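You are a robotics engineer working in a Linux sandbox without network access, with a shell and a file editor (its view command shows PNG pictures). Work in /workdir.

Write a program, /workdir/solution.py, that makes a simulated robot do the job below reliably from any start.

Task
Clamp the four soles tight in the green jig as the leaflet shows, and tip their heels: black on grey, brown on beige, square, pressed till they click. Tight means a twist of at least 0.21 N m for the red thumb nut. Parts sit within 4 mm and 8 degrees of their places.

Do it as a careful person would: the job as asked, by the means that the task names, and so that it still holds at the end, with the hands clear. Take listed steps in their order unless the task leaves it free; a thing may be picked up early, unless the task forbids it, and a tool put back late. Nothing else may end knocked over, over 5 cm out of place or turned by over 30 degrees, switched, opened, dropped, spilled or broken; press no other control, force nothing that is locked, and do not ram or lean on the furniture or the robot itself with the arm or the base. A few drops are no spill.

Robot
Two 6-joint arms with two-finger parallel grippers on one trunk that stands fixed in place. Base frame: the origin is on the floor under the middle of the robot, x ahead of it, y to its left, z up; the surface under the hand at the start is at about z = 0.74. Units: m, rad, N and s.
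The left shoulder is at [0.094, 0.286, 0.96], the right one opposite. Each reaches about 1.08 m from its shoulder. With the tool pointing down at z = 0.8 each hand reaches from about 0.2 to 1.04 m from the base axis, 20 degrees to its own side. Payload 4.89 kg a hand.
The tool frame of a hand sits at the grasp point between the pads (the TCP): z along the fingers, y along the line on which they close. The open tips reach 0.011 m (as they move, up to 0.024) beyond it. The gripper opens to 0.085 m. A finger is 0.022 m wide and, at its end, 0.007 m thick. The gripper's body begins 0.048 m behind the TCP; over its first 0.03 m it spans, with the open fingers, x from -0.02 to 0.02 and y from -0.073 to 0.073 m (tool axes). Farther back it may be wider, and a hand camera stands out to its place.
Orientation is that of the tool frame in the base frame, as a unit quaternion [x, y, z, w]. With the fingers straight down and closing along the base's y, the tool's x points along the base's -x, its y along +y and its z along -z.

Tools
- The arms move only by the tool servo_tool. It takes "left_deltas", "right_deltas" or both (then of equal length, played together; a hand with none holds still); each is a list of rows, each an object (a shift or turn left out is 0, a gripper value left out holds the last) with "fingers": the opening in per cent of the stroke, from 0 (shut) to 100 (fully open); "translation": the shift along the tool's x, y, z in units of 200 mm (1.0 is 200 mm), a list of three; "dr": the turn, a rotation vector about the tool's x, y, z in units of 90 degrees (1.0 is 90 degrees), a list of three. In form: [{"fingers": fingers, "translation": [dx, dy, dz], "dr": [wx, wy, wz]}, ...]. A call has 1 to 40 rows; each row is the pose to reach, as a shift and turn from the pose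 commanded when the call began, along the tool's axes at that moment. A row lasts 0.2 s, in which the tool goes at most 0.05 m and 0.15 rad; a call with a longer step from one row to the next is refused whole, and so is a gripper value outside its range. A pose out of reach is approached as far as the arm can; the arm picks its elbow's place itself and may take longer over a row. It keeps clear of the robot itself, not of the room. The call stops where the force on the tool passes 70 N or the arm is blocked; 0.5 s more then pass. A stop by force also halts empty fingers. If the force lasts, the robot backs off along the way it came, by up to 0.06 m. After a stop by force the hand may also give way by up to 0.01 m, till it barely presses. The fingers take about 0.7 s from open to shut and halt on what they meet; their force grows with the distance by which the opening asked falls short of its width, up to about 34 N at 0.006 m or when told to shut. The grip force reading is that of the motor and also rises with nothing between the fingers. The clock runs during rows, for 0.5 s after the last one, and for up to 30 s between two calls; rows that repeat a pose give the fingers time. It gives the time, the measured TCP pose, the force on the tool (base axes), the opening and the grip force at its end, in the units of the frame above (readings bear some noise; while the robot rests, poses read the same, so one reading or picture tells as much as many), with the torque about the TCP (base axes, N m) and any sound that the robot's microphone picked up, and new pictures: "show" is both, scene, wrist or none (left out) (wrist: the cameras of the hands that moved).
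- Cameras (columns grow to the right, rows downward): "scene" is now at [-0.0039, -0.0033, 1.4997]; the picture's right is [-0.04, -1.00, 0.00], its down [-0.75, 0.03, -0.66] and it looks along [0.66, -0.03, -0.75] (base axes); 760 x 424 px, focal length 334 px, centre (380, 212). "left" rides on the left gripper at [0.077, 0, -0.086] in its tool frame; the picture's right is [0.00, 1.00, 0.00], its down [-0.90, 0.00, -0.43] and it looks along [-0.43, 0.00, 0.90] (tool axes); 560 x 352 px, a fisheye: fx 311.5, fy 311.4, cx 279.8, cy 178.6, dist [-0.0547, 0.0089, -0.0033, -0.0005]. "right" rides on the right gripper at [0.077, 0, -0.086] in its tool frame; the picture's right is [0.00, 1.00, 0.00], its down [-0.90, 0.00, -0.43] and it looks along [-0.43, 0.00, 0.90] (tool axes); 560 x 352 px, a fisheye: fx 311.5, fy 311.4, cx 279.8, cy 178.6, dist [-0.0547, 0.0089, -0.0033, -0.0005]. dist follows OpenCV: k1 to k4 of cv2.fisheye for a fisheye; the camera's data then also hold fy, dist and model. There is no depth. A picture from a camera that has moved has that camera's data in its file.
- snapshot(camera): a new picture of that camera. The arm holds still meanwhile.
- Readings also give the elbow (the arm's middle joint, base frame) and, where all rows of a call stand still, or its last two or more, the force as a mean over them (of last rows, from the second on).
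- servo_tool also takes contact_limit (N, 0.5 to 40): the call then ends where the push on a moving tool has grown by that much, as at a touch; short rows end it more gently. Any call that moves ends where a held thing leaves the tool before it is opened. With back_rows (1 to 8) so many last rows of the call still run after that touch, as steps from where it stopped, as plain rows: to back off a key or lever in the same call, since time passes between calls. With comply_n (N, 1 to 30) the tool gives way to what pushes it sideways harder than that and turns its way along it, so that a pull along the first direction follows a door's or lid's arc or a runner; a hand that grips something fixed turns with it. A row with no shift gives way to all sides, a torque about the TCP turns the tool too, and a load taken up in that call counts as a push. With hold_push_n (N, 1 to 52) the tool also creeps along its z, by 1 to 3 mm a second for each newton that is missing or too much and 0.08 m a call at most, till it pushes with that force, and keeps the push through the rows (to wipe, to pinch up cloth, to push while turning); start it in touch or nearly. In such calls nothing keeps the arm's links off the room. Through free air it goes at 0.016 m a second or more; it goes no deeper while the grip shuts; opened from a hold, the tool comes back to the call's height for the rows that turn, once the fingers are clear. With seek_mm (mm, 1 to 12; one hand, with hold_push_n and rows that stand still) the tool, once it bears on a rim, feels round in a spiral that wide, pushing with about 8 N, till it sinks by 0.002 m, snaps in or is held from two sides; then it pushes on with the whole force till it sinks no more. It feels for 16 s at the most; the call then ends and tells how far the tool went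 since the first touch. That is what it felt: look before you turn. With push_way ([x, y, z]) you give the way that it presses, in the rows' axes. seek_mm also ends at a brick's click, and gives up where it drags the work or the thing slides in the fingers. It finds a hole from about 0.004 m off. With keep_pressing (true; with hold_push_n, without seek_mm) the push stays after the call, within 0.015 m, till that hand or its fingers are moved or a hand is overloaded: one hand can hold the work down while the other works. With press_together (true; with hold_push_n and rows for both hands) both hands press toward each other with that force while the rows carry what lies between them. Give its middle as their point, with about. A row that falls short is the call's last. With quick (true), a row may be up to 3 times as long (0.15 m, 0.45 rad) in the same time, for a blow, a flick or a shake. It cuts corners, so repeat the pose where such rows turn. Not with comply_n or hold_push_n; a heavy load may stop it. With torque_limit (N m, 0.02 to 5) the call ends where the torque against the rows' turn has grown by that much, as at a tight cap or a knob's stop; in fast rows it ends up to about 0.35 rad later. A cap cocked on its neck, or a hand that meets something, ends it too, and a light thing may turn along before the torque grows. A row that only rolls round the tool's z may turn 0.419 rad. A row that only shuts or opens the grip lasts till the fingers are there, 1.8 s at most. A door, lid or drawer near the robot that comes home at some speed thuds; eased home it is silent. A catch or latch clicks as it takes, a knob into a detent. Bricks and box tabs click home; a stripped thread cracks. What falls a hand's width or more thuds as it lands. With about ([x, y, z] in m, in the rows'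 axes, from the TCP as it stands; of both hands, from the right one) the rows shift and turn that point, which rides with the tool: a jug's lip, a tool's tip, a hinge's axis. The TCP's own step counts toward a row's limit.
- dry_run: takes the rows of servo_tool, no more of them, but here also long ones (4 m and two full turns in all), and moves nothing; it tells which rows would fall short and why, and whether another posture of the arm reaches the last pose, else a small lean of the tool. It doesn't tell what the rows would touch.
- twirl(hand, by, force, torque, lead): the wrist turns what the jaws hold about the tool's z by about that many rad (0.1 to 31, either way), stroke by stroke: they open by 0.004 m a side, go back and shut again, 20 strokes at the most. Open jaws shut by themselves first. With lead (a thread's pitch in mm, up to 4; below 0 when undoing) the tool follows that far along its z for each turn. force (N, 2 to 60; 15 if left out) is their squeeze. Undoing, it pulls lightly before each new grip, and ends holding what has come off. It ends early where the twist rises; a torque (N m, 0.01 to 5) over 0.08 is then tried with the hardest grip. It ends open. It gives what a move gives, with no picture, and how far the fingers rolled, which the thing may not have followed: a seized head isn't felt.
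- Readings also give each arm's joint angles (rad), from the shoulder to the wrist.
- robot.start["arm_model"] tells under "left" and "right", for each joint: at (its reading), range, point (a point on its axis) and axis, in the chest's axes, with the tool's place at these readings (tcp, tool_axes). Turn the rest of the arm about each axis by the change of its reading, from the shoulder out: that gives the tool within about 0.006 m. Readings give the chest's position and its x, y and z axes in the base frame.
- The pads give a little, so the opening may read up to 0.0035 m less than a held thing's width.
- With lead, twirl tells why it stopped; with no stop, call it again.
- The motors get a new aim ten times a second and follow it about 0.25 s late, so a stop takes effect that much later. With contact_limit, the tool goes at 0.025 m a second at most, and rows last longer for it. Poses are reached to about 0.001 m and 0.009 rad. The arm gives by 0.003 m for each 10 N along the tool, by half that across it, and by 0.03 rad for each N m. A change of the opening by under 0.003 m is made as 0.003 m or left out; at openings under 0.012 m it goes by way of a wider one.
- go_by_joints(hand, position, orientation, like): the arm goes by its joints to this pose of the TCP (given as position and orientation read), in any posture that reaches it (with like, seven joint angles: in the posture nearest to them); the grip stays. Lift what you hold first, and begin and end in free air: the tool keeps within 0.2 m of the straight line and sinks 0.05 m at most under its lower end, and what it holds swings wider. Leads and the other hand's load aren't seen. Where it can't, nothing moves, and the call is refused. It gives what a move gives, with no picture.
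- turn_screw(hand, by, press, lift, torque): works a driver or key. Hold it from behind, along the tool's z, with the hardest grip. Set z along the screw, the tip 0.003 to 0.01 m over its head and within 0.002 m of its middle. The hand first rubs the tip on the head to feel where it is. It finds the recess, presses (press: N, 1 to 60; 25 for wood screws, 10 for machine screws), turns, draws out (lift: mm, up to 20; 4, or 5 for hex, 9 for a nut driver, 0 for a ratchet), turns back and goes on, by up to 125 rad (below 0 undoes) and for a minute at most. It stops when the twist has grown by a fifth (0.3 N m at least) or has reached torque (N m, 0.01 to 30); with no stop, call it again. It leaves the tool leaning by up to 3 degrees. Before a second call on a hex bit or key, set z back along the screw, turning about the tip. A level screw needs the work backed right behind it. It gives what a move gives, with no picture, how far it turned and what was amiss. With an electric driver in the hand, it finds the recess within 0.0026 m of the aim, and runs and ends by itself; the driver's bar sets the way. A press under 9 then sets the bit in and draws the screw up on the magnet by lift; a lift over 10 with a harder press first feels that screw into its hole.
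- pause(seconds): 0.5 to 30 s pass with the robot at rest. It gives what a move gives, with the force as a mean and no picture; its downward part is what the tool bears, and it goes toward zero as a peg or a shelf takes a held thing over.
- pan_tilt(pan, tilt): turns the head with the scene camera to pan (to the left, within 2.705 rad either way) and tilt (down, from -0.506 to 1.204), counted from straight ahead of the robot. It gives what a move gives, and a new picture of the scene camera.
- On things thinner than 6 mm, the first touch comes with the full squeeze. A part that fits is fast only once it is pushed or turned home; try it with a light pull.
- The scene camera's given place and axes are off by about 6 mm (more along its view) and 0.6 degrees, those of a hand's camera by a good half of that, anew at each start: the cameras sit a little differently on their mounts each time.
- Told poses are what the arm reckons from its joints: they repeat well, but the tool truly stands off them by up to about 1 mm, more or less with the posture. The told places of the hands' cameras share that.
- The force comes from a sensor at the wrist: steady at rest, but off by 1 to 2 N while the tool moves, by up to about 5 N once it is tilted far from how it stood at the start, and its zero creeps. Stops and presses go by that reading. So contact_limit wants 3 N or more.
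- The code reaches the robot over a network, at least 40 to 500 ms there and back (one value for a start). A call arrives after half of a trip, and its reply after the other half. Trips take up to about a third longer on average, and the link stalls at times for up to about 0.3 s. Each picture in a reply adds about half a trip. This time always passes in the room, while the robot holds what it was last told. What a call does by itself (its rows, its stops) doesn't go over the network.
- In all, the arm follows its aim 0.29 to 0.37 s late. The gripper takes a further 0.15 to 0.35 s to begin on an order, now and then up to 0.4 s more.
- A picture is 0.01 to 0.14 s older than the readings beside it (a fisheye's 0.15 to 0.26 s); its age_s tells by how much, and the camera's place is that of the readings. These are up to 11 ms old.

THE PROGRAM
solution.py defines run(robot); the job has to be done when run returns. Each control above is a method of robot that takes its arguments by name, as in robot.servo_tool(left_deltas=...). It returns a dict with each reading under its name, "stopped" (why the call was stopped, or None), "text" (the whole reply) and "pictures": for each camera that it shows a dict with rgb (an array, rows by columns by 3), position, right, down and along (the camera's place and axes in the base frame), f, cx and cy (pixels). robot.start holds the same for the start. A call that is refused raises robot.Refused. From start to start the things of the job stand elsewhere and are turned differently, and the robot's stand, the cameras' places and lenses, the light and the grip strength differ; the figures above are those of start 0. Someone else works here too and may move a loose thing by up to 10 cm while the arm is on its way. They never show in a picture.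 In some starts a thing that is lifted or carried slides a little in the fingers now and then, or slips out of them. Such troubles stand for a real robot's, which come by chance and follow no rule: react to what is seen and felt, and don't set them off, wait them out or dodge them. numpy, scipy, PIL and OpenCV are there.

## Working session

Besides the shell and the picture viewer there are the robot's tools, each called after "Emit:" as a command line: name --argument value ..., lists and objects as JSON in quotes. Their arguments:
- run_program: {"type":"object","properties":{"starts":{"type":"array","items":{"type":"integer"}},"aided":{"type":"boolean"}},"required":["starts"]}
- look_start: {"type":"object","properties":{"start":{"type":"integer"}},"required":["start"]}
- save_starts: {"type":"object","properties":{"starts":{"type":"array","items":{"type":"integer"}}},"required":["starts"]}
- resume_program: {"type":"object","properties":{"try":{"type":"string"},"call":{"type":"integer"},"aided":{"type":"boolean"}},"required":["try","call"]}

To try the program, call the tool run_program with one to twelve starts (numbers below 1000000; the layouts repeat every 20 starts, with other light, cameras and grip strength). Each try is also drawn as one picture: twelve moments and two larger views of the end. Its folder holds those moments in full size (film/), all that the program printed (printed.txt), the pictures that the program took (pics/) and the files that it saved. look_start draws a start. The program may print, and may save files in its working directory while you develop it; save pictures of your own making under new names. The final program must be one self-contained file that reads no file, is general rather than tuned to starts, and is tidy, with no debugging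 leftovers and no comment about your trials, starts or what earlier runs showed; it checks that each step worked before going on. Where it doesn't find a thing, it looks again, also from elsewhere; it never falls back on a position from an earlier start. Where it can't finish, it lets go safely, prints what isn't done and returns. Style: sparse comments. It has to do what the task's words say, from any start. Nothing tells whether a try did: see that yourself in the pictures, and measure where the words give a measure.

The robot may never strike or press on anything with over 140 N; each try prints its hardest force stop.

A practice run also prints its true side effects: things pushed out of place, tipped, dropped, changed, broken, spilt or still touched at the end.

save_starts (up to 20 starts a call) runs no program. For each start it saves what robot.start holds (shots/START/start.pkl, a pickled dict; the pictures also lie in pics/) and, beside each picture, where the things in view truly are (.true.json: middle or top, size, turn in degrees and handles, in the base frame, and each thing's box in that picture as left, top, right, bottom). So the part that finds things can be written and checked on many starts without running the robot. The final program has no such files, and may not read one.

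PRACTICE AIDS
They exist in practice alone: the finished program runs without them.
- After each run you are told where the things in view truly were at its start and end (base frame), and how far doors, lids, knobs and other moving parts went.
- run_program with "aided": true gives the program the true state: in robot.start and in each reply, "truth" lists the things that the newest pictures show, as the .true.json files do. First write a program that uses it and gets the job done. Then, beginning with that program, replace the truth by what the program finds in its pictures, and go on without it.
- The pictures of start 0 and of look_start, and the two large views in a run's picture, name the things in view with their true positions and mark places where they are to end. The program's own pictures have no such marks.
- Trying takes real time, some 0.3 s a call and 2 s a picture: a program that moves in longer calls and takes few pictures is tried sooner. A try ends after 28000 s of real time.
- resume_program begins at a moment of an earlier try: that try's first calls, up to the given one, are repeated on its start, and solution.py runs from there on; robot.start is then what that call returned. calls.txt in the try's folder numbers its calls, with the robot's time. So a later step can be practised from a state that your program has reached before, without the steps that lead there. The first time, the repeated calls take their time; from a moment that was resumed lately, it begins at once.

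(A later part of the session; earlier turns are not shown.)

```bash
cd /workdir && cat src/d_arm.py src/e_terrain.py src/f_bench.py
```

```text
# ---------------------------------------------------------------- arms

class Arm:
    def __init__(self, robot, side):
        self.robot, self.side = robot, side
        self.outward = 1 if side == "left" else -1
        self.model = {key: np.array(value, float) for key, value in robot.start["arm_model"][side].items()}
        self.chest = rigid(np.array(robot.start["chest axes"]).T, robot.start["chest position"])
        self.lens = Lens(robot.start["pictures"][side], robot.start[side + "_position"])
        self.take(robot.start)
        self.aim = self.pose
        self.sight = self.jig = self.load = self.hold = self.origin = None
        self.parked = False

    def take(self, reply):
        self.reply = reply
        turn = Rotation.from_quat(reply[self.side + "_orientation"]).as_matrix()
        self.pose = rigid(turn, reply[self.side + "_position"])
        self.joints = np.array(reply[self.side + "_joint angles"], float)
        self.opening = reply[self.side + "_gripper_width"]
        self.force = np.array(reply[self.side + "_contact_force"], float)
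        self.torque = np.array(reply[self.side + "_wrist_torque"], float)
        self.stopped = reply["stopped"] or ""

    def forward(self, joints):
        pose, axes, points = self.chest, [], []
        for axis, point, angle in zip(self.model["axis"], self.model["point"], joints - self.model["at"]):
            axes.append(pose[:3, :3] @ axis)
            points.append(apply(pose, point))
            turn = turned(axis * angle)
            pose = pose @ rigid(turn, point - turn @ point)
        return pose @ rigid(self.model["tool_axes"].T, self.model["tcp"]), np.array(axes), np.array(points)

    def posture(self, goal):
        """Joint angles for this tool pose, well within their ranges, or None."""
        joints = self.model["at"].copy()
        joints[6] = joints[0] + self.outward * tool_angles(goal)[0]
        for _ in range(30):
            pose, axes, points = self.forward(joints)
            error = np.r_[goal[:3, 3] - pose[:3, 3], turn_of(goal @ inverse(pose))]
            if np.abs(error).max() < 1e-3:
                joints[6] = wrapped(joints[6])
                low, high = self.model["range"].T
                free = (low < high) * 0.04
                easy = joints[3] > 0.35 and abs(joints[5] - math.pi / 2) < 1.25 and points[4:6, 2].min() > TABLE + 0.1
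                return joints if easy and (joints >= low + free).all() and (joints <= high - free).all() else None
            jacobian = np.hstack([np.cross(axes, pose[:3, 3] - points), axes]).T
            step = jacobian.T @ np.linalg.solve(jacobian @ jacobian.T + 1e-4 * np.eye(6), error)
            joints += step / max(1, np.abs(step).max() / 0.4)
        return None

    def coordinates(self, pose, joints=None):
        """Place and angles of a tool pose, its yaw counted as the wrist has to turn."""
        joints = self.posture(pose) if joints is None else joints
        if joints is None:
            raise Trouble("a place is out of reach")
        angles = tool_angles(pose)
        wrist = self.outward * (joints[6] - joints[0])
        angles[0] = wrist + wrapped(angles[0] - wrist)
        return np.r_[pose[:3, 3], angles]

    def here(self):
        return self.coordinates(self.aim, self.joints)

    def servo(self, rows, **options):
        try:
            self.take(self.robot.servo_tool(**{self.side + "_deltas": rows}, **options))
        except self.robot.Refused as refusal:
            raise Trouble(f"a move was refused: {refusal}")
        if self.stopped:
            self.aim = self.pose

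    def follow(self, corners, step=0.04, opening=None, rest=2, show=None, **options):
        """Goes through these coordinates in straight legs, resting at each; tells whether it got there unstopped."""
        poses, last = [], self.here()
        for corner in corners:
            change = np.abs(corner - last)
            if change.max() > 1e-6 or corner is corners[-1]:
                count = max(1, math.ceil(max(np.linalg.norm(change[:3]) / step, change[3:].sum() / 0.14)))
                poses += [tool_pose(row[:3], *row[3:]) for row in np.linspace(last, corner, count + 1)[1:]]
                poses += poses[-1:] * rest
                last = corner
        while poses:
            batch, poses = poses[:40], poses[40:]
            rows = []
            for pose in batch:
                change = inverse(self.aim) @ pose
                rows.append({"translation": (change[:3, 3] / 0.2).tolist(),
                             "dr": (turn_of(change) / (math.pi / 2)).tolist()})
                if opening is not None:
                    rows[-1]["fingers"] = 100 * opening / FULL_OPENING
            self.aim = batch[-1]
            self.servo(rows, **options, **({"show": show} if show and not poses else {}))
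            if self.stopped:
                return False
        if np.abs(self.pose - self.aim)[:3, 3].max() > 0.003:
            self.aim = self.pose
        return True

    def shift(self, by, **options):
        return self.follow([self.here() + np.r_[by, 0, 0, 0]], **options)

    def lower(self, height, touch, step):
        """Feels its way down to this height; tells by how much a touch kept it above."""
        drop = self.pose[2, 3] - height
        if drop > 0:
            self.shift(-drop * UP, step=max(step, drop / 36), contact_limit=touch)
        return self.pose[2, 3] - height

    def push(self, force, rows, **options):
        """Presses straight down with this force."""
        self.servo([{}] * rows, hold_push_n=force, push_way=(-UP @ self.pose[:3, :3]).tolist(), **options)
        self.aim = self.pose

    def twirl(self, by, torque):
        try:
            self.take(self.robot.twirl(hand=self.side, by=by, force=15, torque=torque, lead=math.copysign(PITCH, by)))
        except self.robot.Refused as refusal:
            raise Trouble(f"a turn was refused: {refusal}")
        self.aim = self.pose

    def settle(self, goal, within=0.0005):
        """Takes out what the tool stands off the goal in free air."""
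        for _ in range(3):
            off = goal[:3, 3] - self.pose[:3, 3]
            twist = turn_of(goal @ inverse(self.pose))
            if np.abs(off).max() < within and np.abs(twist).max() < 10 * within:
                break
            aim = rigid(turned(twist) @ self.aim[:3, :3], self.aim[:3, 3] + off)
            self.follow([self.coordinates(aim, self.joints)], rest=1)

    def grip(self, opening):
        aim = self.aim
        for _ in range(3):
            self.servo([{"fingers": 100 * opening / FULL_OPENING}])
            if not self.stopped:
                break
        self.aim = aim

    def picture(self):
        if self.side not in self.reply.get("pictures", {}):
            self.servo([{}], show="wrist")
        self.sight = View(self.reply["pictures"][self.side], self.lens, self.pose, self.opening)
        return self.sight

    def sees(self, tool, points):
        """Whether the camera would show all these points with the tool at that pose."""
        return self.sight.shows(apply(self.sight.tool @ inverse(tool), points)).min() > 0.5

    def eye(self, tool):
        return apply(tool @ inverse(self.sight.tool), self.sight.eye)


# ---------------------------------------------------------------- room to move

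class Terrain:
    """Heights of all that stands on the table, up to the wall behind it."""
    CELL = 0.001
    CORNER = np.array([0.1, -0.95])
    SIZE = np.array([1250, 1900])

    def __init__(self, solids, wall=math.inf):
        self.wall = wall
        heights = np.full(self.SIZE, TABLE, np.float32)
        for solid in sorted(solids, key=lambda points: points[:, 2].max()):
            outline = cv2.convexHull(np.ascontiguousarray(self.cells(solid)[:, ::-1]))
            cv2.fillConvexPoly(heights, outline, float(solid[:, 2].max()))
        self.grown = {0: heights}

    def cells(self, points):
        return np.rint((points[..., :2] - self.CORNER) / self.CELL).astype(np.int32)

    def heights(self, points, margin=0):
        """The top of everything within margin (mm) of each point."""
        if margin not in self.grown:
            disc = cv2.getStructuringElement(cv2.MORPH_ELLIPSE, (2 * margin + 1,) * 2)
            self.grown[margin] = cv2.dilate(self.grown[0], disc)
        cells = np.clip(self.cells(points), 0, self.SIZE - 1)
        return self.grown[margin][cells[..., 0], cells[..., 1]] + (points[..., 0] > self.wall)

    def headroom(self, points, margin=0):
        return float((points[..., 2] - self.heights(points, margin)).min())

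    def clearance(self, points):
        """The widest margin (mm) with which the points are free; below 0, how deep they dip in."""
        for margin in (9, 6, 4, 3, 2, 1, 0):
            room = self.headroom(points, margin)
            if room > 0.001:
                return margin
        return 1000 * room - 1

    def level(self, corners, points, gap):
        """The lowest height of the tool at which it passes along these coordinates."""
        level = TABLE
        for first, last in zip(corners, corners[1:]):
            length = apart(first, last) + 0.12 * np.abs(last - first)[3:].sum()
            for row in np.linspace(first, last, math.ceil(length / 0.012) + 1):
                level = max(level, gap - self.headroom(apply(tool_pose([*row[:2], 0], *row[3:]), points), 9))
        return level


def route(arm, goal, terrain, points, gap, lanes=()):
    """Corners of a low and short way to the goal: up, across (straight or along a lane of constant x), down."""
    start, end = arm.here(), arm.coordinates(goal)
    best, lowest = None, math.inf
    for lane in (None, *lanes):
        corners = [start, end] if lane is None else [start, np.r_[lane, start[1:]], np.r_[lane, end[1:]], end]
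        level = terrain.level(corners, points, gap)
        cost = max(level, min(start[2], end[2])) + 0.02 * sum(map(apart, corners, corners[1:]))
        corners = [np.r_[corner[:2], max(corner[2], level), corner[3:]] for corner in corners]
        if cost < lowest and all(arm.posture(tool_pose(row[:3], *row[3:])) is not None for row in corners[1:]):
            best, lowest = corners, cost
    if best is None:
        raise Trouble("there is no free way")
    return best + [end]


# ---------------------------------------------------------------- looking

# Where an arm looks from: ahead of and outward from the jig, height over the table, outward yaw, pitch.
JIG_VIEWS = ((-0.04, 0.03, 0.24, 0.0, -0.3), (-0.04, 0.05, 0.17, 1.5, 0.0), (-0.04, -0.02, 0.17, -1.5, 0.0),
             (0.09, 0.08, 0.17, 0.0, -0.1))
SIDE_VIEWS = ((-0.2, 0.12, 0.24, 0.0, -0.2), (-0.12, 0.34, 0.24, 0.0, -0.2), (0.02, 0.38, 0.24, 0.0, -0.2),
              (0.17, 0.37, 0.26, 0.0, -0.2), (0.15, 0.33, 0.2, -1.3, 0.0))
SEEKING_VIEWS = ((-0.04, 0.17, 0.0, -0.15), (0.0, 0.17, 1.3, -0.15), (0.0, 0.17, -1.3, -0.15))
CLUTTER_HEIGHTS = (0.03, 0.06, 0.09, 0.12)


class Bench:
    """What is known of the table, and the looking that keeps it so."""

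    def __init__(self, robot):
        self.robot = robot
        self.arms = [Arm(robot, "left"), Arm(robot, "right")]
        kinds = itertools.product(("grey", "beige"), ("left", "right"))
        self.soles = [Sole(hand, colour, slot) for (colour, hand), slot in zip(kinds, SLOTS)]
        self.bar, self.nuts = Bar(), [Nut(stud) for stud in STUDS]
        self.tips = [Tip(colour) for colour in ("black", "black", "brown", "brown")]
        self.parts = self.soles + [self.bar] + self.nuts + self.tips
        self.leaflet, self.other_leaflet = Leaflet("leaflet", (0, 0.25)), Leaflet("other leaflet", (0.55, 2))
        self.things = [self.leaflet, self.other_leaflet, Holder("tip holder")] + self.parts
        self.jig = self.table = None
        self.clutter, self.mistaken, self.rounds = [], [], 0

    def terrain(self, *without):
        if self.jig is None:
            return Terrain(self.clutter)
        solids = [solid for thing in self.things if thing not in without for solid in thing.standing()]
        return Terrain(solids + self.clutter + [apply(self.jig, solid) for solid in JIG_SOLIDS], self.table[:, 0].max() - 0.005)

    def on_table(self, place, margin):
        return cv2.pointPolygonTest(self.table, (float(place[0]), float(place[1])), True) > margin

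    def park(self, arm):
        if not arm.parked:
            self.travel(arm, tool_pose([0.42, 0.6 * arm.outward, 1.0]), FULL_OPENING)
            arm.parked = True

    def go(self, arm, goal, opening=FULL_OPENING, **options):
        """Brings the empty hand to the goal, the other one out of its way first."""
        self.park(self.arms[arm is self.arms[0]])
        arm.parked = False
        self.travel(arm, goal, opening, **options)

    def travel(self, arm, goal, opening, **options):
        points = np.vstack([hand_points(opening), hand_points(min(round(arm.opening, 3), FULL_OPENING))])
        corners = route(arm, goal, self.terrain(), points, 0.015, self.lanes())
        change = abs(opening - arm.opening) > 0.003
        if change and corners[0][2] > arm.pose[2, 3] + 0.002:
            arm.follow(corners[:1], rest=0)
        if not arm.follow(corners, opening=opening if change else None, **options):
            raise Trouble(f"the {arm.side} arm was stopped on its way")

    def lanes(self):
        return () if self.jig is None else self.jig[0, 3] + np.array([0.04, -0.13, -0.17])

    def look_from(self, arm, goal):
        self.go(arm, goal, show="wrist")
        return arm.picture()

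    def find_jig(self):
        """Takes the jig and the table's outline roughly from the head camera; what stands behind the jig counts as tall."""
        self.clutter = [box((0, 2), (-2, 2), (TABLE, TABLE + CLUTTER_HEIGHTS[-1]))]
        for arm in self.arms:
            self.park(arm)
        for pan, nod in ((0.0, 0.8), (0.3, 0.7), (-0.3, 0.7)):
            view = View(self.robot.pan_tilt(pan=pan, tilt=nod)["pictures"]["scene"])
            plan = Plan([view], (0.15, -0.95), (1.35, 1.15), 0.004)
            for jig, _ in plan.matches([(PLATE, "jig")], np.radians(np.arange(-20, 21, 2)), [JIG_TOP], 0.4)[:1]:
                self.jig, self.table = jig, plan.table_top(jig)
                self.clutter += [apply(jig, solid * [1, 5, 1] + [0.14, 0, 0]) for solid in Leaflet.solids]
                self.search(self.other_leaflet, plan)
                return
        raise Trouble("the jig is not to be seen")

    def tour(self, arm, stops):
        views, terrain = [], self.terrain()
        aside = 0.03 * (self.rounds > 0) * np.array([math.cos(2.4 * self.rounds), math.sin(2.4 * self.rounds)])
        for x, y, height, yaw, pitch in stops:
            place = np.r_[self.jig[:2, 3] + aside + [x, y * arm.outward], TABLE + height]
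            for inward in np.arange(0, 0.25, 0.02):
                pose = tool_pose(place + inward * ([0.2, 0.42 * arm.outward, place[2]] - place) / 0.7, yaw * arm.outward, pitch)
                if terrain.headroom(apply(pose, hand_points(FULL_OPENING)), 9) > 0 and arm.posture(pose) is not None:
                    views.append(self.look_from(arm, pose))
                    break
        return views

    def survey(self):
        """Looks the whole table over with both hands and seeks all that isn't where it was."""
        if self.jig is None:
            self.find_jig()
        views = []
        for arm in self.arms:
            seen = self.tour(arm, JIG_VIEWS)
            if arm.jig is None:
                jig, share = calibrate(seen, self.jig)
                if share < 0.5:
                    self.rounds += 1
                    raise Trouble("the marks on the jig are unclear")
                self.jig = arm.jig = jig
            views += seen + self.tour(arm, SIDE_VIEWS)
        both = self.arms[0].jig + self.arms[1].jig
        self.jig = placed(both[:3, 3] / 2, heading(both))
        self.table = Plan(views, self.jig[:2, 3] - 0.7, self.jig[:2, 3] + 0.7, 0.004).table_top(self.jig)
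        plans = {cell: Plan(views, self.table.min(0) - 0.04, self.table.max(0) + 0.04, cell) for cell in (0.002, 0.004)}
        loose = [thing for thing in self.things if not thing.fast and thing is not self.other_leaflet]
        for thing in loose:
            if thing.pose is not None and self.measure(views, thing, thing.pose)[1] < 0.7 * thing.support:
                thing.pose = None
        for thing in loose:
            if thing.pose is None:
                self.search(thing, plans[thing.cell])
        self.mistaken, self.rounds = [], self.rounds + 1
        if self.leaflet.pose is not None:
            self.map_clutter(plans[0.004])

    def map_clutter(self, plan):
        """Carves out what else stands on the table: nothing does where a view shows the bare top behind."""
        known = self.terrain_of(self.things).heights(plan.grid(TABLE), 14) > TABLE + 0.001
        inside = np.zeros(known.shape, np.uint8)
        cv2.fillConvexPoly(inside, np.rint((self.table - plan.low) / plan.cell)[:, ::-1].astype(np.int32), 1)
        inside = cv2.erode(inside, np.ones((9, 9))) > 0
        self.clutter, blocked = [], inside & plan.bare(TABLE)[1] & ~known
        for below, height in zip((0, *CLUTTER_HEIGHTS), CLUTTER_HEIGHTS):
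            blocked = blocked & ~plan.bare(TABLE + below)[0]
            blocked = cv2.morphologyEx(blocked.astype(np.uint8), cv2.MORPH_OPEN, np.ones((3, 3))) > 0
            self.clutter += plan.strips(blocked, TABLE + height)

    def terrain_of(self, things):
        return Terrain([solid for thing in things for solid in thing.standing()])

    def search(self, thing, plan):
        """Gives the thing the best pose that the plan's views offer and that nothing else takes."""
        thing.pose, best, small = None, 0, isinstance(thing, Small)
        solid = self.terrain_of(other for other in self.things if not isinstance(other, Small))
        taken = [other.place for other in self.things if other.pose is not None and type(other) is type(thing)]
        taken += [place for name, place in self.mistaken if name == thing.name]
        if isinstance(thing, Tip):
            taken += [apply(sole.pose, RING) for sole in self.soles if sole.pose is not None]

        def allowed(pose, depth=0.03):
            place = pose[:3, 3]
            rays = np.array([view.toward(place) for view in plan.views if view.shows(place[None])[0] > 0.5]).reshape(-1, 3)
            known = any((np.linalg.norm(np.cross(rays, other - place), axis=1) < 0.009).all() for other in taken)
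            buried = small and solid.heights(place) > place[2] + depth
            return self.on_table(place, -0.01) and not known and not buried and thing.belongs(inverse(self.jig) @ pose)

        for pose, score in plan.matches(thing.marks, [0] if small else thing.yaws, thing.levels, 0.2, allowed):
            if score + 1.8 < best:
                break
            pose, share = self.measure(plan.views, thing, pose)
            if share > 0.7 * thing.support and score + 2 * share > best and allowed(pose, 0.006):
                thing.pose, thing.frame, thing.seen, best = pose, self.jig, False, score + 2 * share
                if small and share > 0.68:
                    break

    def viewpoints(self, arm, thing, near):
        """Two free tool poses with all the thing's parts in sight from different sides, the first close to near."""
        targets = middles(thing, thing.pose)
        middle, hand = targets.mean(0), hand_points(FULL_OPENING)
        patches = np.vstack([circle(target, 0.016, 6) for target in targets])
        terrain, others = self.terrain(), self.terrain(thing)
        yaw, pitch, _ = tool_angles(near)
        options = []
        for turn, lean, back in itertools.product(np.radians(np.arange(-180, 180, 30)), (0, 0.25, 0.5, -0.25), (0, 0.03, 0.06, 0.1)):
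            pose = tool_pose(middle, yaw + turn, lean) @ placed([0, 0, -thing.distance - back])
            if arm.sees(pose, patches):
                lines = np.linspace(targets + 0.006 * UP, np.tile(arm.eye(pose), (len(targets), 1)), 40)
                hidden = others.headroom(lines[1:].reshape(-1, 3)) < 0
                options.append((0.4 * abs(turn) + abs(lean - pitch) + 0.5 * abs(lean) + 12 * back + 2 * hidden, pose))
        chosen, ways = [], []
        for _, pose in sorted(options, key=lambda option: option[0]):
            way = (arm.eye(pose) - middle) / np.linalg.norm(arm.eye(pose) - middle)
            if (all(way @ other < math.cos(0.3) for other in ways) and terrain.headroom(apply(pose, hand), 9) > 0.008
                    and arm.posture(pose) is not None):
                chosen.append(pose)
                ways.append(way)
                if len(chosen) == 2:
                    break
        return chosen

    def inspect(self, arm, thing, near=None):
        """Measures the thing from close by, ending near the given tool pose; seeks it round about if it is gone."""
        thing.seen = False
        for attempt in range(4):
            toward = (arm.pose if near is None else near) @ placed([0, 0, 0], 0.8 * attempt)
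            poses = self.viewpoints(arm, thing, toward)
            if not poses:
                return
            views = [self.look_from(arm, pose) for pose in (poses if near is None else poses[::-1])]
            pose, share = self.measure(views, thing, thing.pose)
            if share > thing.support:
                thing.seen = np.linalg.norm(pose[:3, 3] - thing.place) < 0.015
                thing.pose, thing.frame = pose, arm.jig
                if thing.seen:
                    return
            elif not thing.fast:
                if attempt:
                    self.mistaken.append((thing.name, thing.place))
                self.seek(arm, thing)
        raise Trouble(f"the {thing.name} is not to be made out")

    def measure(self, views, thing, pose):
        """The thing's pose near this one, from the closest views that show it, with its support."""
        targets = middles(thing, pose)
        views = sorted((view for view in views if view.shows(targets).max() > 0.5), key=lambda view: np.linalg.norm(view.eye - targets.mean(0)))
        if not isinstance(thing, Small):
            return locate(views[:6], thing, pose)
        others = self.terrain_of(other for other in self.things if other is not thing and not isinstance(other, Small))
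        views = ([view for view in views if others.headroom(np.linspace(targets[0] + 0.005 * UP, view.eye, 80)) > 0] or views)[:4]
        found, share = locate(views, thing, pose)
        if views and not thing.over_seat(found):
            if share < 0.72:
                found, share = tumble(views, pose[:3, 3], thing.solids)
                share -= 0.12
            if abs(found[2, 2]) > 0.85:
                found = max(found, found @ DOWN, key=lambda way: sum(thing.stem_shows(view, way) for view in views))
                found = self.rested(views, thing, found)
        head, colour = apply(found, skin(thing.solids[0], 0.003) * 0.5), thing.marks[0][1]
        alike = sum(likeness(view.sample(view.tones, view.project(head)[None]), colour).mean() / len(views) for view in views)
        return found, share * min(1, alike / 0.45) * min(1, 0.7 * len(views))

    def rested(self, views, thing, pose):
        """Corrects a small thing's pose by the flat ground that it stands on, if any."""
        level = placed(pose[:3, 3], heading(pose), roll=math.pi * (pose[2, 2] < 0))
        ground = self.terrain(*self.soles, *self.nuts, *self.tips).heights(pose[:3, 3])
        gap = apply(level, np.vstack(thing.solids))[:, 2].min() - ground
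        if abs(gap) > 0.003 or abs(pose[2, 2]) < 0.97:
            return pose
        return fit(views, shifted(level, -gap * UP), thing.parts, (0.002, 0.002, 0, 0, 0, 0.1), (3, 2))[0]

    def seek(self, arm, thing):
        """Looks for the thing round the place where it was."""
        place = thing.place
        x, y = (place - self.jig[:3, 3])[:2] * [1, arm.outward]
        views = self.tour(arm, [(x + ahead, y, *rest) for ahead, *rest in SEEKING_VIEWS])
        self.search(thing, Plan(views, place - 0.3, place + 0.3, thing.cell))
        if thing.pose is None:
            raise Trouble(f"the {thing.name} is gone")
```

```bash
cd /workdir && cat src/g_hands.py src/h_job.py
```

```text
# ---------------------------------------------------------------- choosing a grasp

Move = collections.namedtuple("Move", "arm axis grasp opening release parting seating")
CRAMPED = {9: 0.0, 6: 0.03, 4: 0.1, 3: 0.2, 2: 0.4, 1: 0.7, 0: 1.2}
DETOUR = 4.0


def pinch(part, axis, pitch, roll, depth):
    """The tool's pose with the pads round the part's point and their lowest corner that far below it."""
    sine, cosine = abs(math.sin(pitch)), math.cos(pitch)
    aside = (0.011 - depth / (sine + cosine)) * min(1, abs(pitch) / 0.45)
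    beyond = (depth - (0.011 - aside) * sine) / cosine
    roll += np.clip(math.asin(axis[2]), -0.35, 0.35)
    pose = tool_pose(apply(part.pose, part.point), math.atan2(-axis[0], axis[1]), 0, roll) @ placed([0, 0, 0], 0, -pitch)
    return pose @ placed([-math.copysign(aside, pitch), 0, beyond - finger_reach(part.width)])


def hold_of(tool, part, axis):
    """The part's pose in the tool's frame once the pads have squared and centred it."""
    hold, across = inverse(tool) @ part.pose, axis @ tool[:3, :3]
    turn = turned(math.atan2(across[0], across[1]) * UP)
    return rigid(turn @ hold[:3, :3], apply(hold, part.point) * [1, 0, 1]) @ placed(-part.point)


def awkwardness(arm, tool):
    yaw, pitch, roll = np.abs(tool_angles(tool))
    return 0.1 * yaw + 1.5 * (pitch + roll) - 0.3 * arm.outward * tool[1, 3]


class Planner:
    """Finds the roomiest way for one of the arms to take a part to its seat, or else to a free spot."""

    def __init__(self, bench, part):
        self.bench, self.part, self.terrain, self.known = bench, part, bench.terrain(part), {}
        self.spots = self.free_spots()

    def free_spots(self):
        """Places on the bare table before the jig, within the reach of both arms, with yaws for the tool."""
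        bench, small = self.bench, isinstance(self.part, Small)
        ground = np.vstack([skin(solid, 0.01) for solid in self.part.room]) * (1 if small else 1.15)
        spots = []
        for x, y in itertools.product((-0.25, -0.3, -0.35, -0.4), np.arange(-0.25, 0.26, 0.05)):
            spot = np.array([bench.jig[0, 3] + x, y, TABLE])
            points = apply(placed(spot, math.pi / 2), ground)
            if (self.terrain.heights(points, 9).max() < TABLE + 0.001 and apart(spot, self.part.place) > 0.03 * self.part.upright()
                    and all(bench.on_table(spot + corner, 0.02) for corner in (points.min(0) - spot, points.max(0) - spot))):
                spots.append((abs(y) + abs(x + 0.3) + 0.3 * apart(spot, self.part.place), spot))
        shared = (spot for _, spot in sorted(spots, key=lambda pair: pair[0])
                  if all(arm.posture(tool_pose(spot + 0.05 * UP)) is not None for arm in bench.arms))
        yaws = np.radians([0, 60, -60, 120, -120] if small else [90, -90])
        return list(itertools.product(itertools.islice(shared, 2), yaws))

    def fit_hand(self, arm, tool, openings):
        """The cost of having the hand there, and the opening that suits the place."""
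        key = arm.side, openings, (tool[:3] + 0.1234).round(3).tobytes()
            self.known[key] = math.inf, None
            if all(arm.posture(shifted(tool, rise * UP)) is not None for rise in (0.08, 0)):
                for rank, opening in enumerate(openings):
                    points = np.vstack([hand_points(opening), hand_points(self.part.width)])
                    room = self.terrain.clearance(apply(tool, points))
                    cost = 0.25 * rank + CRAMPED.get(room, 1.5 - 2 * room)
                    if room > -4 and cost < self.known[key][0]:
                        self.known[key] = cost, opening

    def releases(self, arm, hold, seating):
        part = self.part
        for turn in part.turns if seating else ():
            yield 0.0, arm.jig @ part.seat @ placed(part.proud * UP, turn) @ inverse(hold), True
        for (spot, yaw), (pitch, roll, cost) in itertools.product(self.spots, part.ways_down(hold)):
            tool = tool_pose([0, 0, 0], yaw, pitch, roll)
            points = apply(tool @ hold, np.vstack(part.solids))
            yield DETOUR + cost, shifted(tool, spot - np.r_[(tool @ hold)[:2, 3], points[:, 2].min()]), False

    def best(self, seating, favourite=None):
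        part, grasps = self.part, []
        for axis, pitch, roll, (rank, depth) in itertools.product(part.grip_axes(), part.leans(), part.rolls, enumerate(part.depths)):
            tool = pinch(part, axis, pitch, roll, depth)
            cost = 0.3 * rank + 0.4 * sum(np.abs(tool - failed).max() < 0.1 and np.abs(tool - failed)[:, 3].max() < 0.004 for failed in part.failed_grasps)
            grasps += [(cost + awkwardness(arm, tool) - 0.5 * (arm is favourite), arm, axis, tool) for arm in self.bench.arms]
        best, least = None, math.inf
        for cost, arm, axis, tool in sorted(grasps, key=lambda grasp: grasp[0]):
            if cost + DETOUR * (not seating) - 0.15 > least:
                break
            cramped, opening = self.fit_hand(arm, tool, part.openings)
            if opening is None:
                continue
            releases = [(cost + cramped + more + awkwardness(arm, release) + 0.1 * np.linalg.norm(turn_of(inverse(tool) @ release)),
                         release, seats) for more, release, seats in self.releases(arm, hold_of(tool, part, axis), seating)
                        if -release[2, 2] > 0.35]
            for total, release, seats in sorted(releases, key=lambda option: option[0]):
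                if total >= least:
                    break
                cramped, parting = self.fit_hand(arm, release, part.partings or part.openings)
                if total + cramped < least:
                    best, least = Move(arm, axis, tool, opening, release, parting, seats), total + cramped
        if best is None:
            raise Trouble(f"the {part.name} can't be got at")
        return best


# ---------------------------------------------------------------- the job

TIGHT = 0.3
PITCH = 1.25
PRESSES = (20, 30, 40, 50)


class Job(Bench):
    def __init__(self, robot):
        super().__init__(robot)
        self.tries = collections.Counter()

    def steps(self):
        """What is left to do, in the leaflet's order: its name, how it is done and whether all else waits for it."""
        for part in [self.leaflet] + self.parts:
            if part.pose is None:
                yield f"find the {part.name}", (self.survey,), False
        for part in self.soles + [self.bar] + self.nuts:
            if not part.fast and not (part.seen and part.sits()):
                for other in self.in_the_way(part):
                    yield f"move the {other.name} aside", (self.put_aside, other), False
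                yield f"put the {part.name} in its place", (self.put, part), True
        for twists in (1, 2):
            for nut in self.nuts:
                if nut.twists < twists:
                    yield "tighten a red nut", (self.tighten, nut), True
        for tip, sole in zip(self.tips, self.soles):
            if not tip.fast:
                if not (tip.seen and tip.sits()):
                    yield f"set a {tip.name} on the {sole.name}", (self.put, tip), False
                else:
                    yield f"press the {tip.name} into the {sole.name}", (self.press, tip), False

    def work(self):
        while True:
            for name, (act, *parts), vital in self.steps():
                known = all(part.pose is not None for part in parts)
                if known and self.tries[(act, *parts)] < (5 if act in (self.survey, self.put_aside) else 12):
                    break
                if vital:
                    return
            else:
                return
            self.tries[(act, *parts)] += 1
            try:
                act(*parts)
            except Trouble as trouble:
                print(f"Trying to {name}: {trouble}.")
                self.let_go()

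    def in_the_way(self, part):
        """Loose parts that lie on this one or in its seat, and small ones that stand where long ones are to pass."""
        long = [other for other in self.soles + [self.bar] if other.pose is not None and not other.sits()]
        room = [apply(other.pose, solid) for other in long for solid in other.room]
        room += [apply(self.jig, PLATE * 1.05) for _ in long[:1]]
        for other in self.parts:
            if other is part or other.pose is None or other.fast or part.pose is None or part.sits():
                continue
            if isinstance(other, Small):
                blocks = overlap(other.standing(), room)
            else:
                above = apply(other.pose, other.point)[2] > apply(part.pose, part.point)[2] + 0.008
                seated = [apply(self.jig @ part.seat, solid) for solid in part.solids]
                blocks = (above and overlap(other.standing(), part.standing())
                          or not other.sits() and overlap(other.standing(), seated))
            if blocks:
                yield other

    def nearest_arm(self, place):
        able = [arm for arm in self.arms if arm.posture(tool_pose(place + 0.1 * UP)) is not None]
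        return min(able or self.arms, key=lambda arm: 0.1 * arm.parked - arm.outward * place[1])

    def put(self, part):
        if part.sits():
            self.inspect(self.nearest_arm(part.place), part)
        else:
            self.bring(part, True)

    def put_aside(self, part):
        self.bring(part, False)

    def find_hole(self, arm, tip):
        """Takes the tip's seat from the ring in its heel."""
        sole = self.soles[self.tips.index(tip)]
        if arm is not None:
            self.inspect(arm, sole)
        tip.seat = inverse(sole.frame) @ sole.pose @ placed(RING + 0.0025 * UP)

    def bring(self, part, seating):
        """Takes the part to its seat, or aside where that isn't asked or no hand can do it in one go."""
        if seating and isinstance(part, Tip):
            self.find_hole(None, part)
        try:
            move, looked = Planner(self, part).best(seating), []
        except Trouble:
            self.inspect(self.nearest_arm(part.place), part)
            move, looked = Planner(self, part).best(seating), []
        while move.arm not in looked:
            if move.seating and isinstance(part, Tip):
                self.find_hole(move.arm, part)
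            self.inspect(move.arm, part, move.grasp)
            looked.append(move.arm)
            if seating and (part.sits() or any(self.tries[self.put_aside, other] == 0 for other in self.in_the_way(part))):
                return
            move = Planner(self, part).best(seating, move.arm)
        if not part.seen:
            raise Trouble(f"the {part.name} is out of sight")
        arm, planned = move.arm, hold_of(move.grasp, part, move.axis)
        self.take(arm, part, move)
        self.set_down(arm, move.release @ planned @ inverse(arm.hold), move.parting, move.seating)
        if move.seating:
            self.inspect(arm, part)

    def take(self, arm, part, move):
        part.failed_grasps.append(move.grasp)
        there = arm.coordinates(move.grasp)
        level = self.terrain().level([there, there], hand_points(move.opening), 0.008)
        hover = shifted(move.grasp, max(0.024, level - there[2]) * UP)
        self.go(arm, hover, move.opening)
        arm.settle(hover)
        short = arm.lower(move.grasp[2, 3], 5, 0.003)
        if short > 0.003:
            part.seen = False
            raise Trouble(f"the fingers met something above the {part.name}")
        arm.settle(shifted(move.grasp, (short + 0.001) * UP) if arm.stopped else move.grasp, 0.0008)
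        arm.grip(0)
        part.seen = False
        if not part.widths[0] < arm.opening < part.widths[1]:
            arm.grip(move.opening)
            raise Trouble(f"the {part.name} wasn't caught")
        part.failed_grasps.clear()
        arm.load, arm.hold, arm.origin = part, hold_of(arm.pose, part, move.axis), (arm.pose, move.opening)

    def check_load(self, arm):
        part = arm.load
        part.pose, part.frame = arm.pose @ arm.hold, arm.jig
        if arm.opening < part.widths[0] or "left the tool" in arm.stopped:
            arm.grip(0)
        if arm.opening < part.widths[0]:
            arm.load = None
            for other in self.parts:
                other.seen &= other.fast or other.pose is None or apart(other.place, part.place) > 0.3
            self.seek(arm, part)
            raise Trouble(f"the {part.name} slipped out")

    def carry(self, arm, goal):
        """Brings the load to just above the goal, along a low way."""
        part, terrain = arm.load, self.terrain(arm.load)
        load = apply(arm.hold, np.vstack([skin(solid, 0.006) for solid in part.solids]))
        points, there = np.vstack([hand_points(part.width), load]), arm.coordinates(goal)
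        hover = shifted(goal, max(0.012, terrain.level([there, there], points, 0.008) - there[2]) * UP)
        for _ in range(4):
            corners = route(arm, hover, terrain, points, 0.014, self.lanes())
            arrived = arm.follow(corners[:1], step=0.015, rest=0) and arm.follow(corners[1:], step=0.03)
            self.check_load(arm)
            if arrived:
                arm.settle(hover)
                self.check_load(arm)
                return
        raise Trouble(f"the {part.name} was held up on its way")

    def set_down(self, arm, goal, opening, seating):
        part = arm.load
        self.carry(arm, goal)
        short = arm.lower(goal[2, 3] - 0.005, part.touch, part.pace) - 0.005
        if seating and isinstance(part, Tip) and short > 0.002:
            short = arm.lower(goal[2, 3] - 0.005, 2 * part.touch, part.pace) - 0.005
        for reach in (3, 5) if seating else ():
            self.check_load(arm)
            if short < 0.0035:
                break
            arm.push(10, 5, seek_mm=reach)
            short = arm.lower(goal[2, 3] - 0.005, part.touch, part.pace) - 0.005
        self.check_load(arm)
        if seating and short > 0.0035 and isinstance(part, Small):
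            raise Trouble(f"the {part.name} doesn't go in")
        arm.load = None
        arm.grip(opening)
        arm.shift(0.03 * UP, step=0.015, rest=0)

    def let_go(self):
        """Leaves no load in a hand: it goes back to where it came from."""
        for arm in self.arms:
            for _ in range(2):
                try:
                    if arm.load is not None:
                        self.set_down(arm, *arm.origin, False)
                except Trouble as trouble:
                    print(f"Putting a part back: {trouble}.")
            if arm.load is not None:
                arm.lower(TABLE + 0.025, 4, 0.004)
                arm.grip(arm.origin[1])
                arm.load = None

    def tighten(self, nut):
        stud = (self.jig @ nut.seat)[:3, 3]
        arm = self.nearest_arm(stud)
        for part in self.soles + [self.bar, nut]:
            part.fast = True
        height = nut.off_seat()[2, 3]
        grasp = tool_pose(apply(arm.jig @ nut.seat, (height + finger_reach(nut.width) - 0.006) * UP))
        self.go(arm, shifted(grasp, 0.024 * UP), nut.openings[0])
        arm.settle(shifted(grasp, 0.024 * UP))
        if arm.lower(grasp[2, 3], 5, 0.003) > 0.003:
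            raise Trouble("the fingers met something above the nut")
        arm.settle(grasp)
        for _ in range(6):
            arm.twirl(12, TIGHT)
            tight = "torque asked for" in arm.stopped
            grasp = tool_pose([*grasp[:2, 3], max(arm.pose[2, 3], grasp[2, 3] - height - 0.002)], tool_angles(arm.pose)[0])
            if tight:
                break
            arm.settle(grasp)
        arm.grip(nut.openings[0])
        arm.shift(0.03 * UP, step=0.015, rest=0)
        self.inspect(arm, nut)
        if not tight or nut.off_seat()[2, 3] > 0.003:
            raise Trouble("the nut isn't down yet")
        nut.twists += 1

    def press(self, tip):
        arm = self.nearest_arm(tip.place)
        top = apply(arm.jig @ inverse(tip.frame) @ tip.pose, 0.0025 * UP)
        touch = tool_pose(top + finger_reach(0) * UP)
        self.go(arm, shifted(touch, 0.012 * UP), 0.0)
        arm.grip(0)
        arm.settle(shifted(touch, 0.012 * UP))
        tip.seen = False
        arm.lower(touch[2, 3] - 0.008, 3, 0.002)
        for force in PRESSES:
            arm.push(force, 10)
            clicked = "heard" in arm.reply["text"]
            if clicked:
                break
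        arm.shift(0.07 * UP)
        self.inspect(arm, tip)
        sunk = tip.off_seat()[2, 3] < 0.002
        if not (tip.sits() and (clicked or sunk)):
            raise Trouble(f"the {tip.name} didn't click")
        tip.fast = True

    def finish(self):
        self.let_go()
        for arm in sorted(self.arms, key=lambda arm: arm.parked):
            try:
                self.park(arm)
            except Trouble as trouble:
                print(f"Drawing back: {trouble}.")
        undone = dict.fromkeys(name for name, _, _ in self.steps())
        print("Not done: " + "; ".join(undone) + "." if undone else "The soles are clamped and the heels are tipped.")


def run(robot):
    job = Job(robot)
    try:
        job.work()
    finally:
        job.finish()
```

```bash
cd /workdir && cat dev/exp_debug.py dev/exp_survey.py dev/exp_slip.py dev/exp_ch.py dev/tplan.py dev/lg.sh dev/drops.py dev/ev4.py; cat dev/off.json
```

```text
# ---- debug wrapper (development only)
import time as _time, pickle as _pickle
np.set_printoptions(precision=4, suppress=True, linewidth=200)
_S = dict(n=0, t=0, truth={}, shots=[], seeks=[], cpu=_time.process_time())
_HOVER = False
_print = print
_LOG = open('log.txt', 'w')
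def _log(*a): _print('[%d %.0fs]' % (_S['n'], _S['t']), *a, file=_LOG, flush=True)
def print(*a): _log('!!', *a); _print(*a)
class _Robot:
    def __init__(s, r): s.r = r; s.start = r.start; s.Refused = r.Refused
    def __getattr__(s, name):
        def call(**k):
            _S['n'] += 1
            r = getattr(s.r, name)(**k); _S['t'] = r.get('t', _S['t'])
            extra = [l for l in r['text'].split('\n') if not l.startswith(('left_', 'right_', 'chest', 'head', 't:')) and 'pics/' not in l and 'picture' not in l and 'joints allow' not in l]
            opts = {a: b for a, b in k.items() if 'deltas' not in a and a not in ('show', 'push_way')}
            side = k.get('hand') or ('left' if 'left_deltas' in k else 'right')
            if extra or opts and name != 'pan_tilt' and list(opts) != ['contact_limit']:
                _log('   ', name, opts, side, np.array(r[side + '_position']), 'F', r[side + '_contact_force'], 'w', r[side + '_gripper_width'], '|'.join(e.split('; the commanded')[0].replace('the force on the tool changed by as much as was asked', 'touch') for e in extra)[:230])
            return r
        return call
def _truth(thing, truth, pose):
    key = {'clamp bar': 'clamp bar', 'red nut': 'red thumb', 'tip holder': 'tip holder', 'leaflet': 'leaflet', 'black tip': 'black peg', 'brown tip': 'brown peg'}.get(thing.name, thing.name[:-5])
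    ts = [t for t in truth or [] if key in t['name']]
    if not ts: return ''
    t = min(ts, key=lambda t: np.linalg.norm(t['centre'] - pose[:3, 3]))
    P = placed(t['centre'], np.radians(t['yaw']))
    if isinstance(thing, Sole): P = P @ placed([0, .0012 if 'left' in thing.name else -.0012, -.023], np.pi)
    if isinstance(thing, Small): P = shifted(P, pose[:3, 2] * (.006 if isinstance(thing, Tip) else .0033))
    per = {Sole: 360, Bar: 180, Tip: 90}.get(type(thing), .001)
    return 'TRUE err %s yaw %.1f tilt %s' % (np.round((pose - P)[:3, 3] * 1000, 1), wrapped(np.degrees(heading(pose)) - np.degrees(heading(P)), per), t['tilt'])
def _off(thing, pose, frame):
    if thing.seat is None or frame is None: return ''
    o = inverse(frame @ thing.seat) @ pose
    return 'seat %s %.1f' % (np.round(o[:3, 3] * 1000, 1), wrapped(np.degrees(heading(o)), 360 / len(thing.turns))) if np.linalg.norm(o[:3, 3]) < .03 else ''
def _wrap(cls, name, before=None, after=None):
    old = getattr(cls, name)
    def new(self, *a, **k):
        if before: before(self, *a, **k)
        r = old(self, *a, **k)
        if after: after(self, r, *a, **k)
        return r
    setattr(cls, name, new)
def _pic(self, v):
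    v.truth = self.reply.get('truth'); v.side = self.side
    v.shot = dict(side=self.side, pic=self.reply['pictures'][self.side], tool=self.pose, w=self.opening, truth=v.truth, mount=self.lens.mount, call=_S['n'])
_wrap(Arm, 'picture', after=_pic)
def _measured(self, r, views, thing, prior):
    import sys
    if sys._getframe(2).f_code.co_name != 'inspect': return
    arm = [a for a in self.arms if a.side == views[0].side][0]
    _log('  saw', thing.name, 'q%.2f' % r[1], r[0][:3, 3], 'yaw %.0f tilt %.1f' % (np.degrees(heading(r[0])), np.degrees(tilt(r[0]))), 'moved %.1f' % (1000 * np.linalg.norm(r[0][:3, 3] - thing.place)), _off(thing, r[0], arm.jig), _truth(thing, views[-1].truth, r[0]))
    if r[1] < thing.support + .03:
        _S['shots'].append(dict(name=thing.name, prior=thing.pose, pose=r[0], q=r[1], views=[v.shot for v in views]))
_wrap(Bench, 'measure', after=_measured)
_wrap(Bench, 'survey', after=lambda self, r: _pickle.dump(dict(clutter=self.clutter, table=self.table, jig=self.jig, things=[(t.name, t.pose) for t in self.things]), open('map%d.pkl' % self.rounds, 'wb')))
_wrap(Bench, 'survey', after=lambda self, r: _log('SURVEY jig', self.jig[:2, 3], [(t.name, None if t.pose is None else np.round(t.place, 3).tolist()) for t in self.things]))
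def _searched(self, r, thing, plan):
    import sys
    if sys._getframe(2).f_code.co_name == 'seek':
        _S['seeks'].append(dict(name=thing.name, index=self.things.index(thing), at=plan.low + .3, far=[v.shot for v in plan.views], jig=self.jig, ajig=self.jig, table=self.table, clutter=self.clutter, things=[t.pose for t in self.things]))
_wrap(Bench, 'search', after=_searched)
_wrap(Arm, 'grip', after=lambda self, r, o: _log('    shut on', self.opening, self.pose[:3, 3]) if o == 0 and self.opening < .0155 and __import__('sys')._getframe(2).f_code.co_name == 'take' else None)
_wrap(Bench, 'seek', before=lambda self, arm, t: _log('SEEK', t.name, t.place), after=lambda self, r, arm, t: _log('  found', t.place, 'tilt %.0f' % np.degrees(tilt(t.pose))))
for _n in ('put', 'put_aside', 'tighten', 'press'):
    _wrap(Job, _n, before=lambda self, p, n=_n: _log(n.upper(), p.name, p.place, 'cpu %.0f' % (_time.process_time() - _S['cpu'])))
_wrap(Job, 'take', before=lambda self, arm, p, m: _log('  take', arm.side, m.grasp[:3, 3], np.round(tool_angles(m.grasp), 2), m.opening, '->', m.release[:3, 3], np.round(tool_angles(m.release), 2), m.parting, m.seating),
      after=lambda self, r, arm, p, m: _log('  held w', arm.opening, 'off', np.round((arm.pose - m.grasp)[:3, 3] * 1000, 1)))
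def _hover(self, r, arm, g):
    t = ''
    if 'truth' in self.robot.start and _HOVER:
        arm.servo([{}], show='both'); t = _truth(arm.load, arm.reply['truth'], arm.pose @ arm.hold)
    _log('  hover off', np.round((arm.pose - g)[:3, 3] * 1000, 1), 'w', arm.opening, t)
_wrap(Job, 'carry', after=_hover)
_run = run
def run(robot):
    try: _run(_Robot(robot))
    finally:
        _log('END cpu %.0f' % (_time.process_time() - _S['cpu']))
        _pickle.dump(dict(start={k: v for k, v in robot.start.items()}, shots=_S['shots'], seeks=_S['seeks']), open('odd.pkl', 'wb'))

def _only_survey(robot):
    job = Job(robot); tours = []; scenes = []
    tour = job.tour
    def rec(arm, stops):
        v = tour(arm, stops); tours.append([x.shot for x in v]); return v
    job.tour = rec
    job.search0 = job.search
    job.search = lambda thing, plan: job.search0(thing, plan) if thing is job.other_leaflet else None
    job.find_jig(); rough = dict(jig=job.jig, table=job.table, other=job.other_leaflet.pose)
    job.survey()
    _pickle.dump(dict(start=dict(robot.start), tours=tours, rough=rough), open('survey.pkl', 'wb'))
_run = _only_survey

_SLIPS = dict(left=None)
_carry = Job.carry
def _slippy(self, arm, goal):
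    part = arm.load
    if _SLIPS['left'] is None:
        _SLIPS['rng'] = np.random.default_rng(int(abs(self.robot.start['left_position'][0]) * 1e4 + self.robot.start['pictures']['left']['f'] * 100))
        _SLIPS['left'] = [p for p in self.parts if _SLIPS['rng'].random() < _CHANCE[type(p).__name__]]
    if part not in _SLIPS['left'] or not part.over_seat(goal @ arm.hold): return _carry(self, arm, goal)
    _SLIPS['left'].remove(part)
    follow = arm.follow
    def cut(corners, **k):
        if k.get('step') != .03: return follow(corners, **k)
        del arm.follow
        path = [arm.here()] + list(corners)
        run = np.r_[0, np.cumsum([np.linalg.norm((b - a)[:3]) + 1e-9 for a, b in zip(path, path[1:])])]
        at = _SLIPS['rng'].uniform(0, run[-1])
        get = lambda s: np.array([np.interp(s, run, col) for col in np.array(path).T])
        follow([c for c, r in zip(path[1:], run[1:]) if r < at] + [get(at)], step=.03, rest=0)
        _log('INJECT', part.name, (arm.pose @ arm.hold)[:3, 3])
        follow([get(min(at + .02, run[-1]))], step=.007, opening=min(.085, part.width + (.045 if isinstance(part, Sole) else .012)))
        arm.shift(.015 * UP); arm.grip(0)
        return False
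    arm.follow = cut
    return _carry(self, arm, goal)
Job.carry = _slippy
_CHANCE = dict(Sole=0, Bar=0, Nut=.5, Tip=.6)
from ev1 import *
# offline: fake a surveyed job from the dataset and plan the moves
for n in map(int,sys.argv[1:]):
    S=Set(n)
    class Rb: start=S.start
    J=Job(Rb)
    for a in J.arms: a.jig=S.jigs[a.side]; a.lens=S.lens[a.side]; a.sight=S.views('survey',a.side)[0]
    J.jig=S.jig; o=S.jig[:2,3]
    J.table=np.float32([[-.457,-.47],[-.457,1],[.36,1],[.36,-.47]]+o)
    J.survey0=J.survey; J.travel=lambda *a,**k:None
    J.tour=lambda arm,stops:(S.views('survey',arm.side) if stops is JIG_VIEWS else [])
    t=time.time(); J.survey(); print('==',n,'survey %.1fs'%(time.time()-t),[(t.name,[np.round(x[:3,3],3).tolist() for x in truths(S,t)]) for t in J.things[2:] if t.pose is None])
    for t in J.things[2:]:
        T=truths(S,t)
        if t.pose is not None and T:
            d=min(np.linalg.norm(x[:3,3]-t.place) for x in T)
            if d>.004 or tilt(t.pose)>.2: print('   off',t.name,t.place.round(3),'%.1f mm'%(d*1000),'tilt %.0f'%np.degrees(tilt(t.pose)))
    for k in range(40):
        st=[s for s in J.steps() if s[1][0] in (J.put,J.put_aside) and J.tries[s[1]]<3 and s[1][1].pose is not None]
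        if not st: break
        name,(act,p),v=st[0]; J.tries[act,p]+=1
        seating=act==J.put
        if seating and isinstance(p,Tip): J.find_hole(None,p)
        t=time.time()
        try: m=Planner(J,p).best(seating)
        except Trouble as e: print('   FAIL',name,e); continue
        vp=J.viewpoints(m.arm,p,m.grasp)
        P=Planner(J,p); c=(P.fit_hand(m.arm,m.grasp,p.openings)[0],P.fit_hand(m.arm,m.release,p.partings or p.openings)[0])
        odd=max(c)>.45 or len(vp)<2 or abs(tool_angles(m.grasp)[1])>.02 or not m.seating or time.time()-t>4
        if odd: print('  ',name[:34].ljust(34),m.arm.side[0],m.grasp[:3,3],tool_angles(m.grasp),'->',m.release[:3,3],tool_angles(m.release),m.seating,'cramp %.2f %.2f'%c,len(vp),'%.1fs'%(time.time()-t))
        p.pose=m.release@hold_of(m.grasp,p,m.axis); p.frame=m.arm.jig; p.seen=True
#!/bin/bash
# usage: lg.sh run_dir [grep pattern]
grep -v "SURVEY\|nowhere to be seen" /workdir/runs/$1/log.txt | sed -e 's/servo_tool //; s/stopped in row [0-9]* ([a-z]* hand): //; s/the [a-z]* tool went since the first touch/went/; s/it sank and bears again, or is held from two sides/sank/; s/hold_push_n/push/; s/contact_limit/cl/' -e 's/  */ /g; s/\[ /[/g; s/ \]/]/g' | grep -- "${2:-.}" | cut -c1-${3:-190}
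import sys,pickle,glob,types,time; sys.path.insert(0,'/workdir/dev')
from show import *
def view(start,s):
    l=Lens(start['pictures'][s['side']],start[s['side']+'_position']); l.mount=s['mount']
    v=View(s['pic'],l,s['tool'],s['w']); v.side=s['side']; v.truth=s['truth']; return v
def recs():
    for f in sorted(glob.glob('/workdir/runs/*/drop.pkl')):
        d=pickle.load(open(f,'rb'))
        for r in d['recs']:
            r['start']=d['start']; r['run']=f.split('/')[-2]; yield r
def bench(r):
    b=Job(types.SimpleNamespace(start=r['start']))
    b.jig,b.table,b.clutter=r['jig'],r['table'],r['clutter']
    for a in b.arms: a.jig=r['ajig']
    for t,p in zip(b.things,r['things']): t.pose=p; t.frame=b.jig
    return b,b.things[r['index']]
def raw(v,c,half=45,size=180):
    c=v.project(c); k=size/(2*half)
    A=np.array([[k,0,size/2-k*c[0]],[0,k,size/2-k*c[1]]])
    return cv2.warpAffine(np.ascontiguousarray(v.rgb[:,:,::-1]),A,(size,size),flags=cv2.INTER_CUBIC).clip(0,255).astype(np.uint8)
if __name__=='__main__':
    ims=[]
    for i,r in enumerate(recs()):
        if not r['near']: continue
        row=[raw(view(r['start'],s),np.array(r['truth']['centre'])) for s in r['near']]
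        row=[np.clip(x*1.5,0,255).astype(np.uint8) for x in row]
        row+=[row[0]*0]*(4-len(row))
        cv2.putText(row[0],'%d t%d'%(i,r['truth']['tilt']),(3,15),0,.5,(0,255,255),1)
        ims+=row
    print(len(ims)); sheet(ims,8)
from t_sil import *
import pickle
P=pickle.load(open('/workdir/dev/drop_poses.pkl','rb'))
for i,r in enumerate(recs()):
    b,th=bench(r); far=[view(r['start'],s) for s in r['far']]
    for t in b.tips+b.nuts:
        if t is not th and t.pose is not None and not np.isfinite(t.pose).all(): t.pose=None
    t0=time.time(); log=[]
    old=b.measure
    def m(v,t,p):
        o=old(v,t,p); log.append('%.2f'%o[1]); return o
    b.measure=m
    b.search(th,Plan(far,r['at']-.3,r['at']+.3,.002)); dt=time.time()-t0
    line='%2d %s %s %s %.1fs '%(i,th.name,r['truth'] and r['truth']['tilt'],' '.join(log),dt)
    off=.006 if isinstance(th,Tip) else .0033
    def show(Q): return ' | tilt %.0f '%np.degrees(tilt(Q))+(str(((apply(Q,[0,0,-off])-r['truth']['centre'])*1000).round(1)) if r['truth'] else 'd %.3f'%apart(Q[:3,3],r['at']))
    if th.pose is not None:
        line+=show(th.pose)
        if r['near']:
            Q,q=old([view(r['start'],s) for s in r['near'][:2]],th,th.pose); line+=show(Q)+' q%.2f'%q
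    print(line,flush=True)
{"0": [0, 0], "1": [0, 0.1], "2": [0, -0.15], "3": [0, -0.05], "4": [0.1, 0.05], "5": [0, 0.1], "6": [0.05, 0], "7": [0, -0.05], "8": [0.05, 0.05], "9": [0, -0.05], "10": [0, -0.05], "11": [0.1, 0.1], "12": [0.1, 0.15], "13": [0.05, 0.05], "14": [0, -0.05], "15": [0, -0.15], "16": [0.1, -0.05], "17": [0, 0.05], "18": [0, -0.05], "19": [0.05, -0.05]}
```

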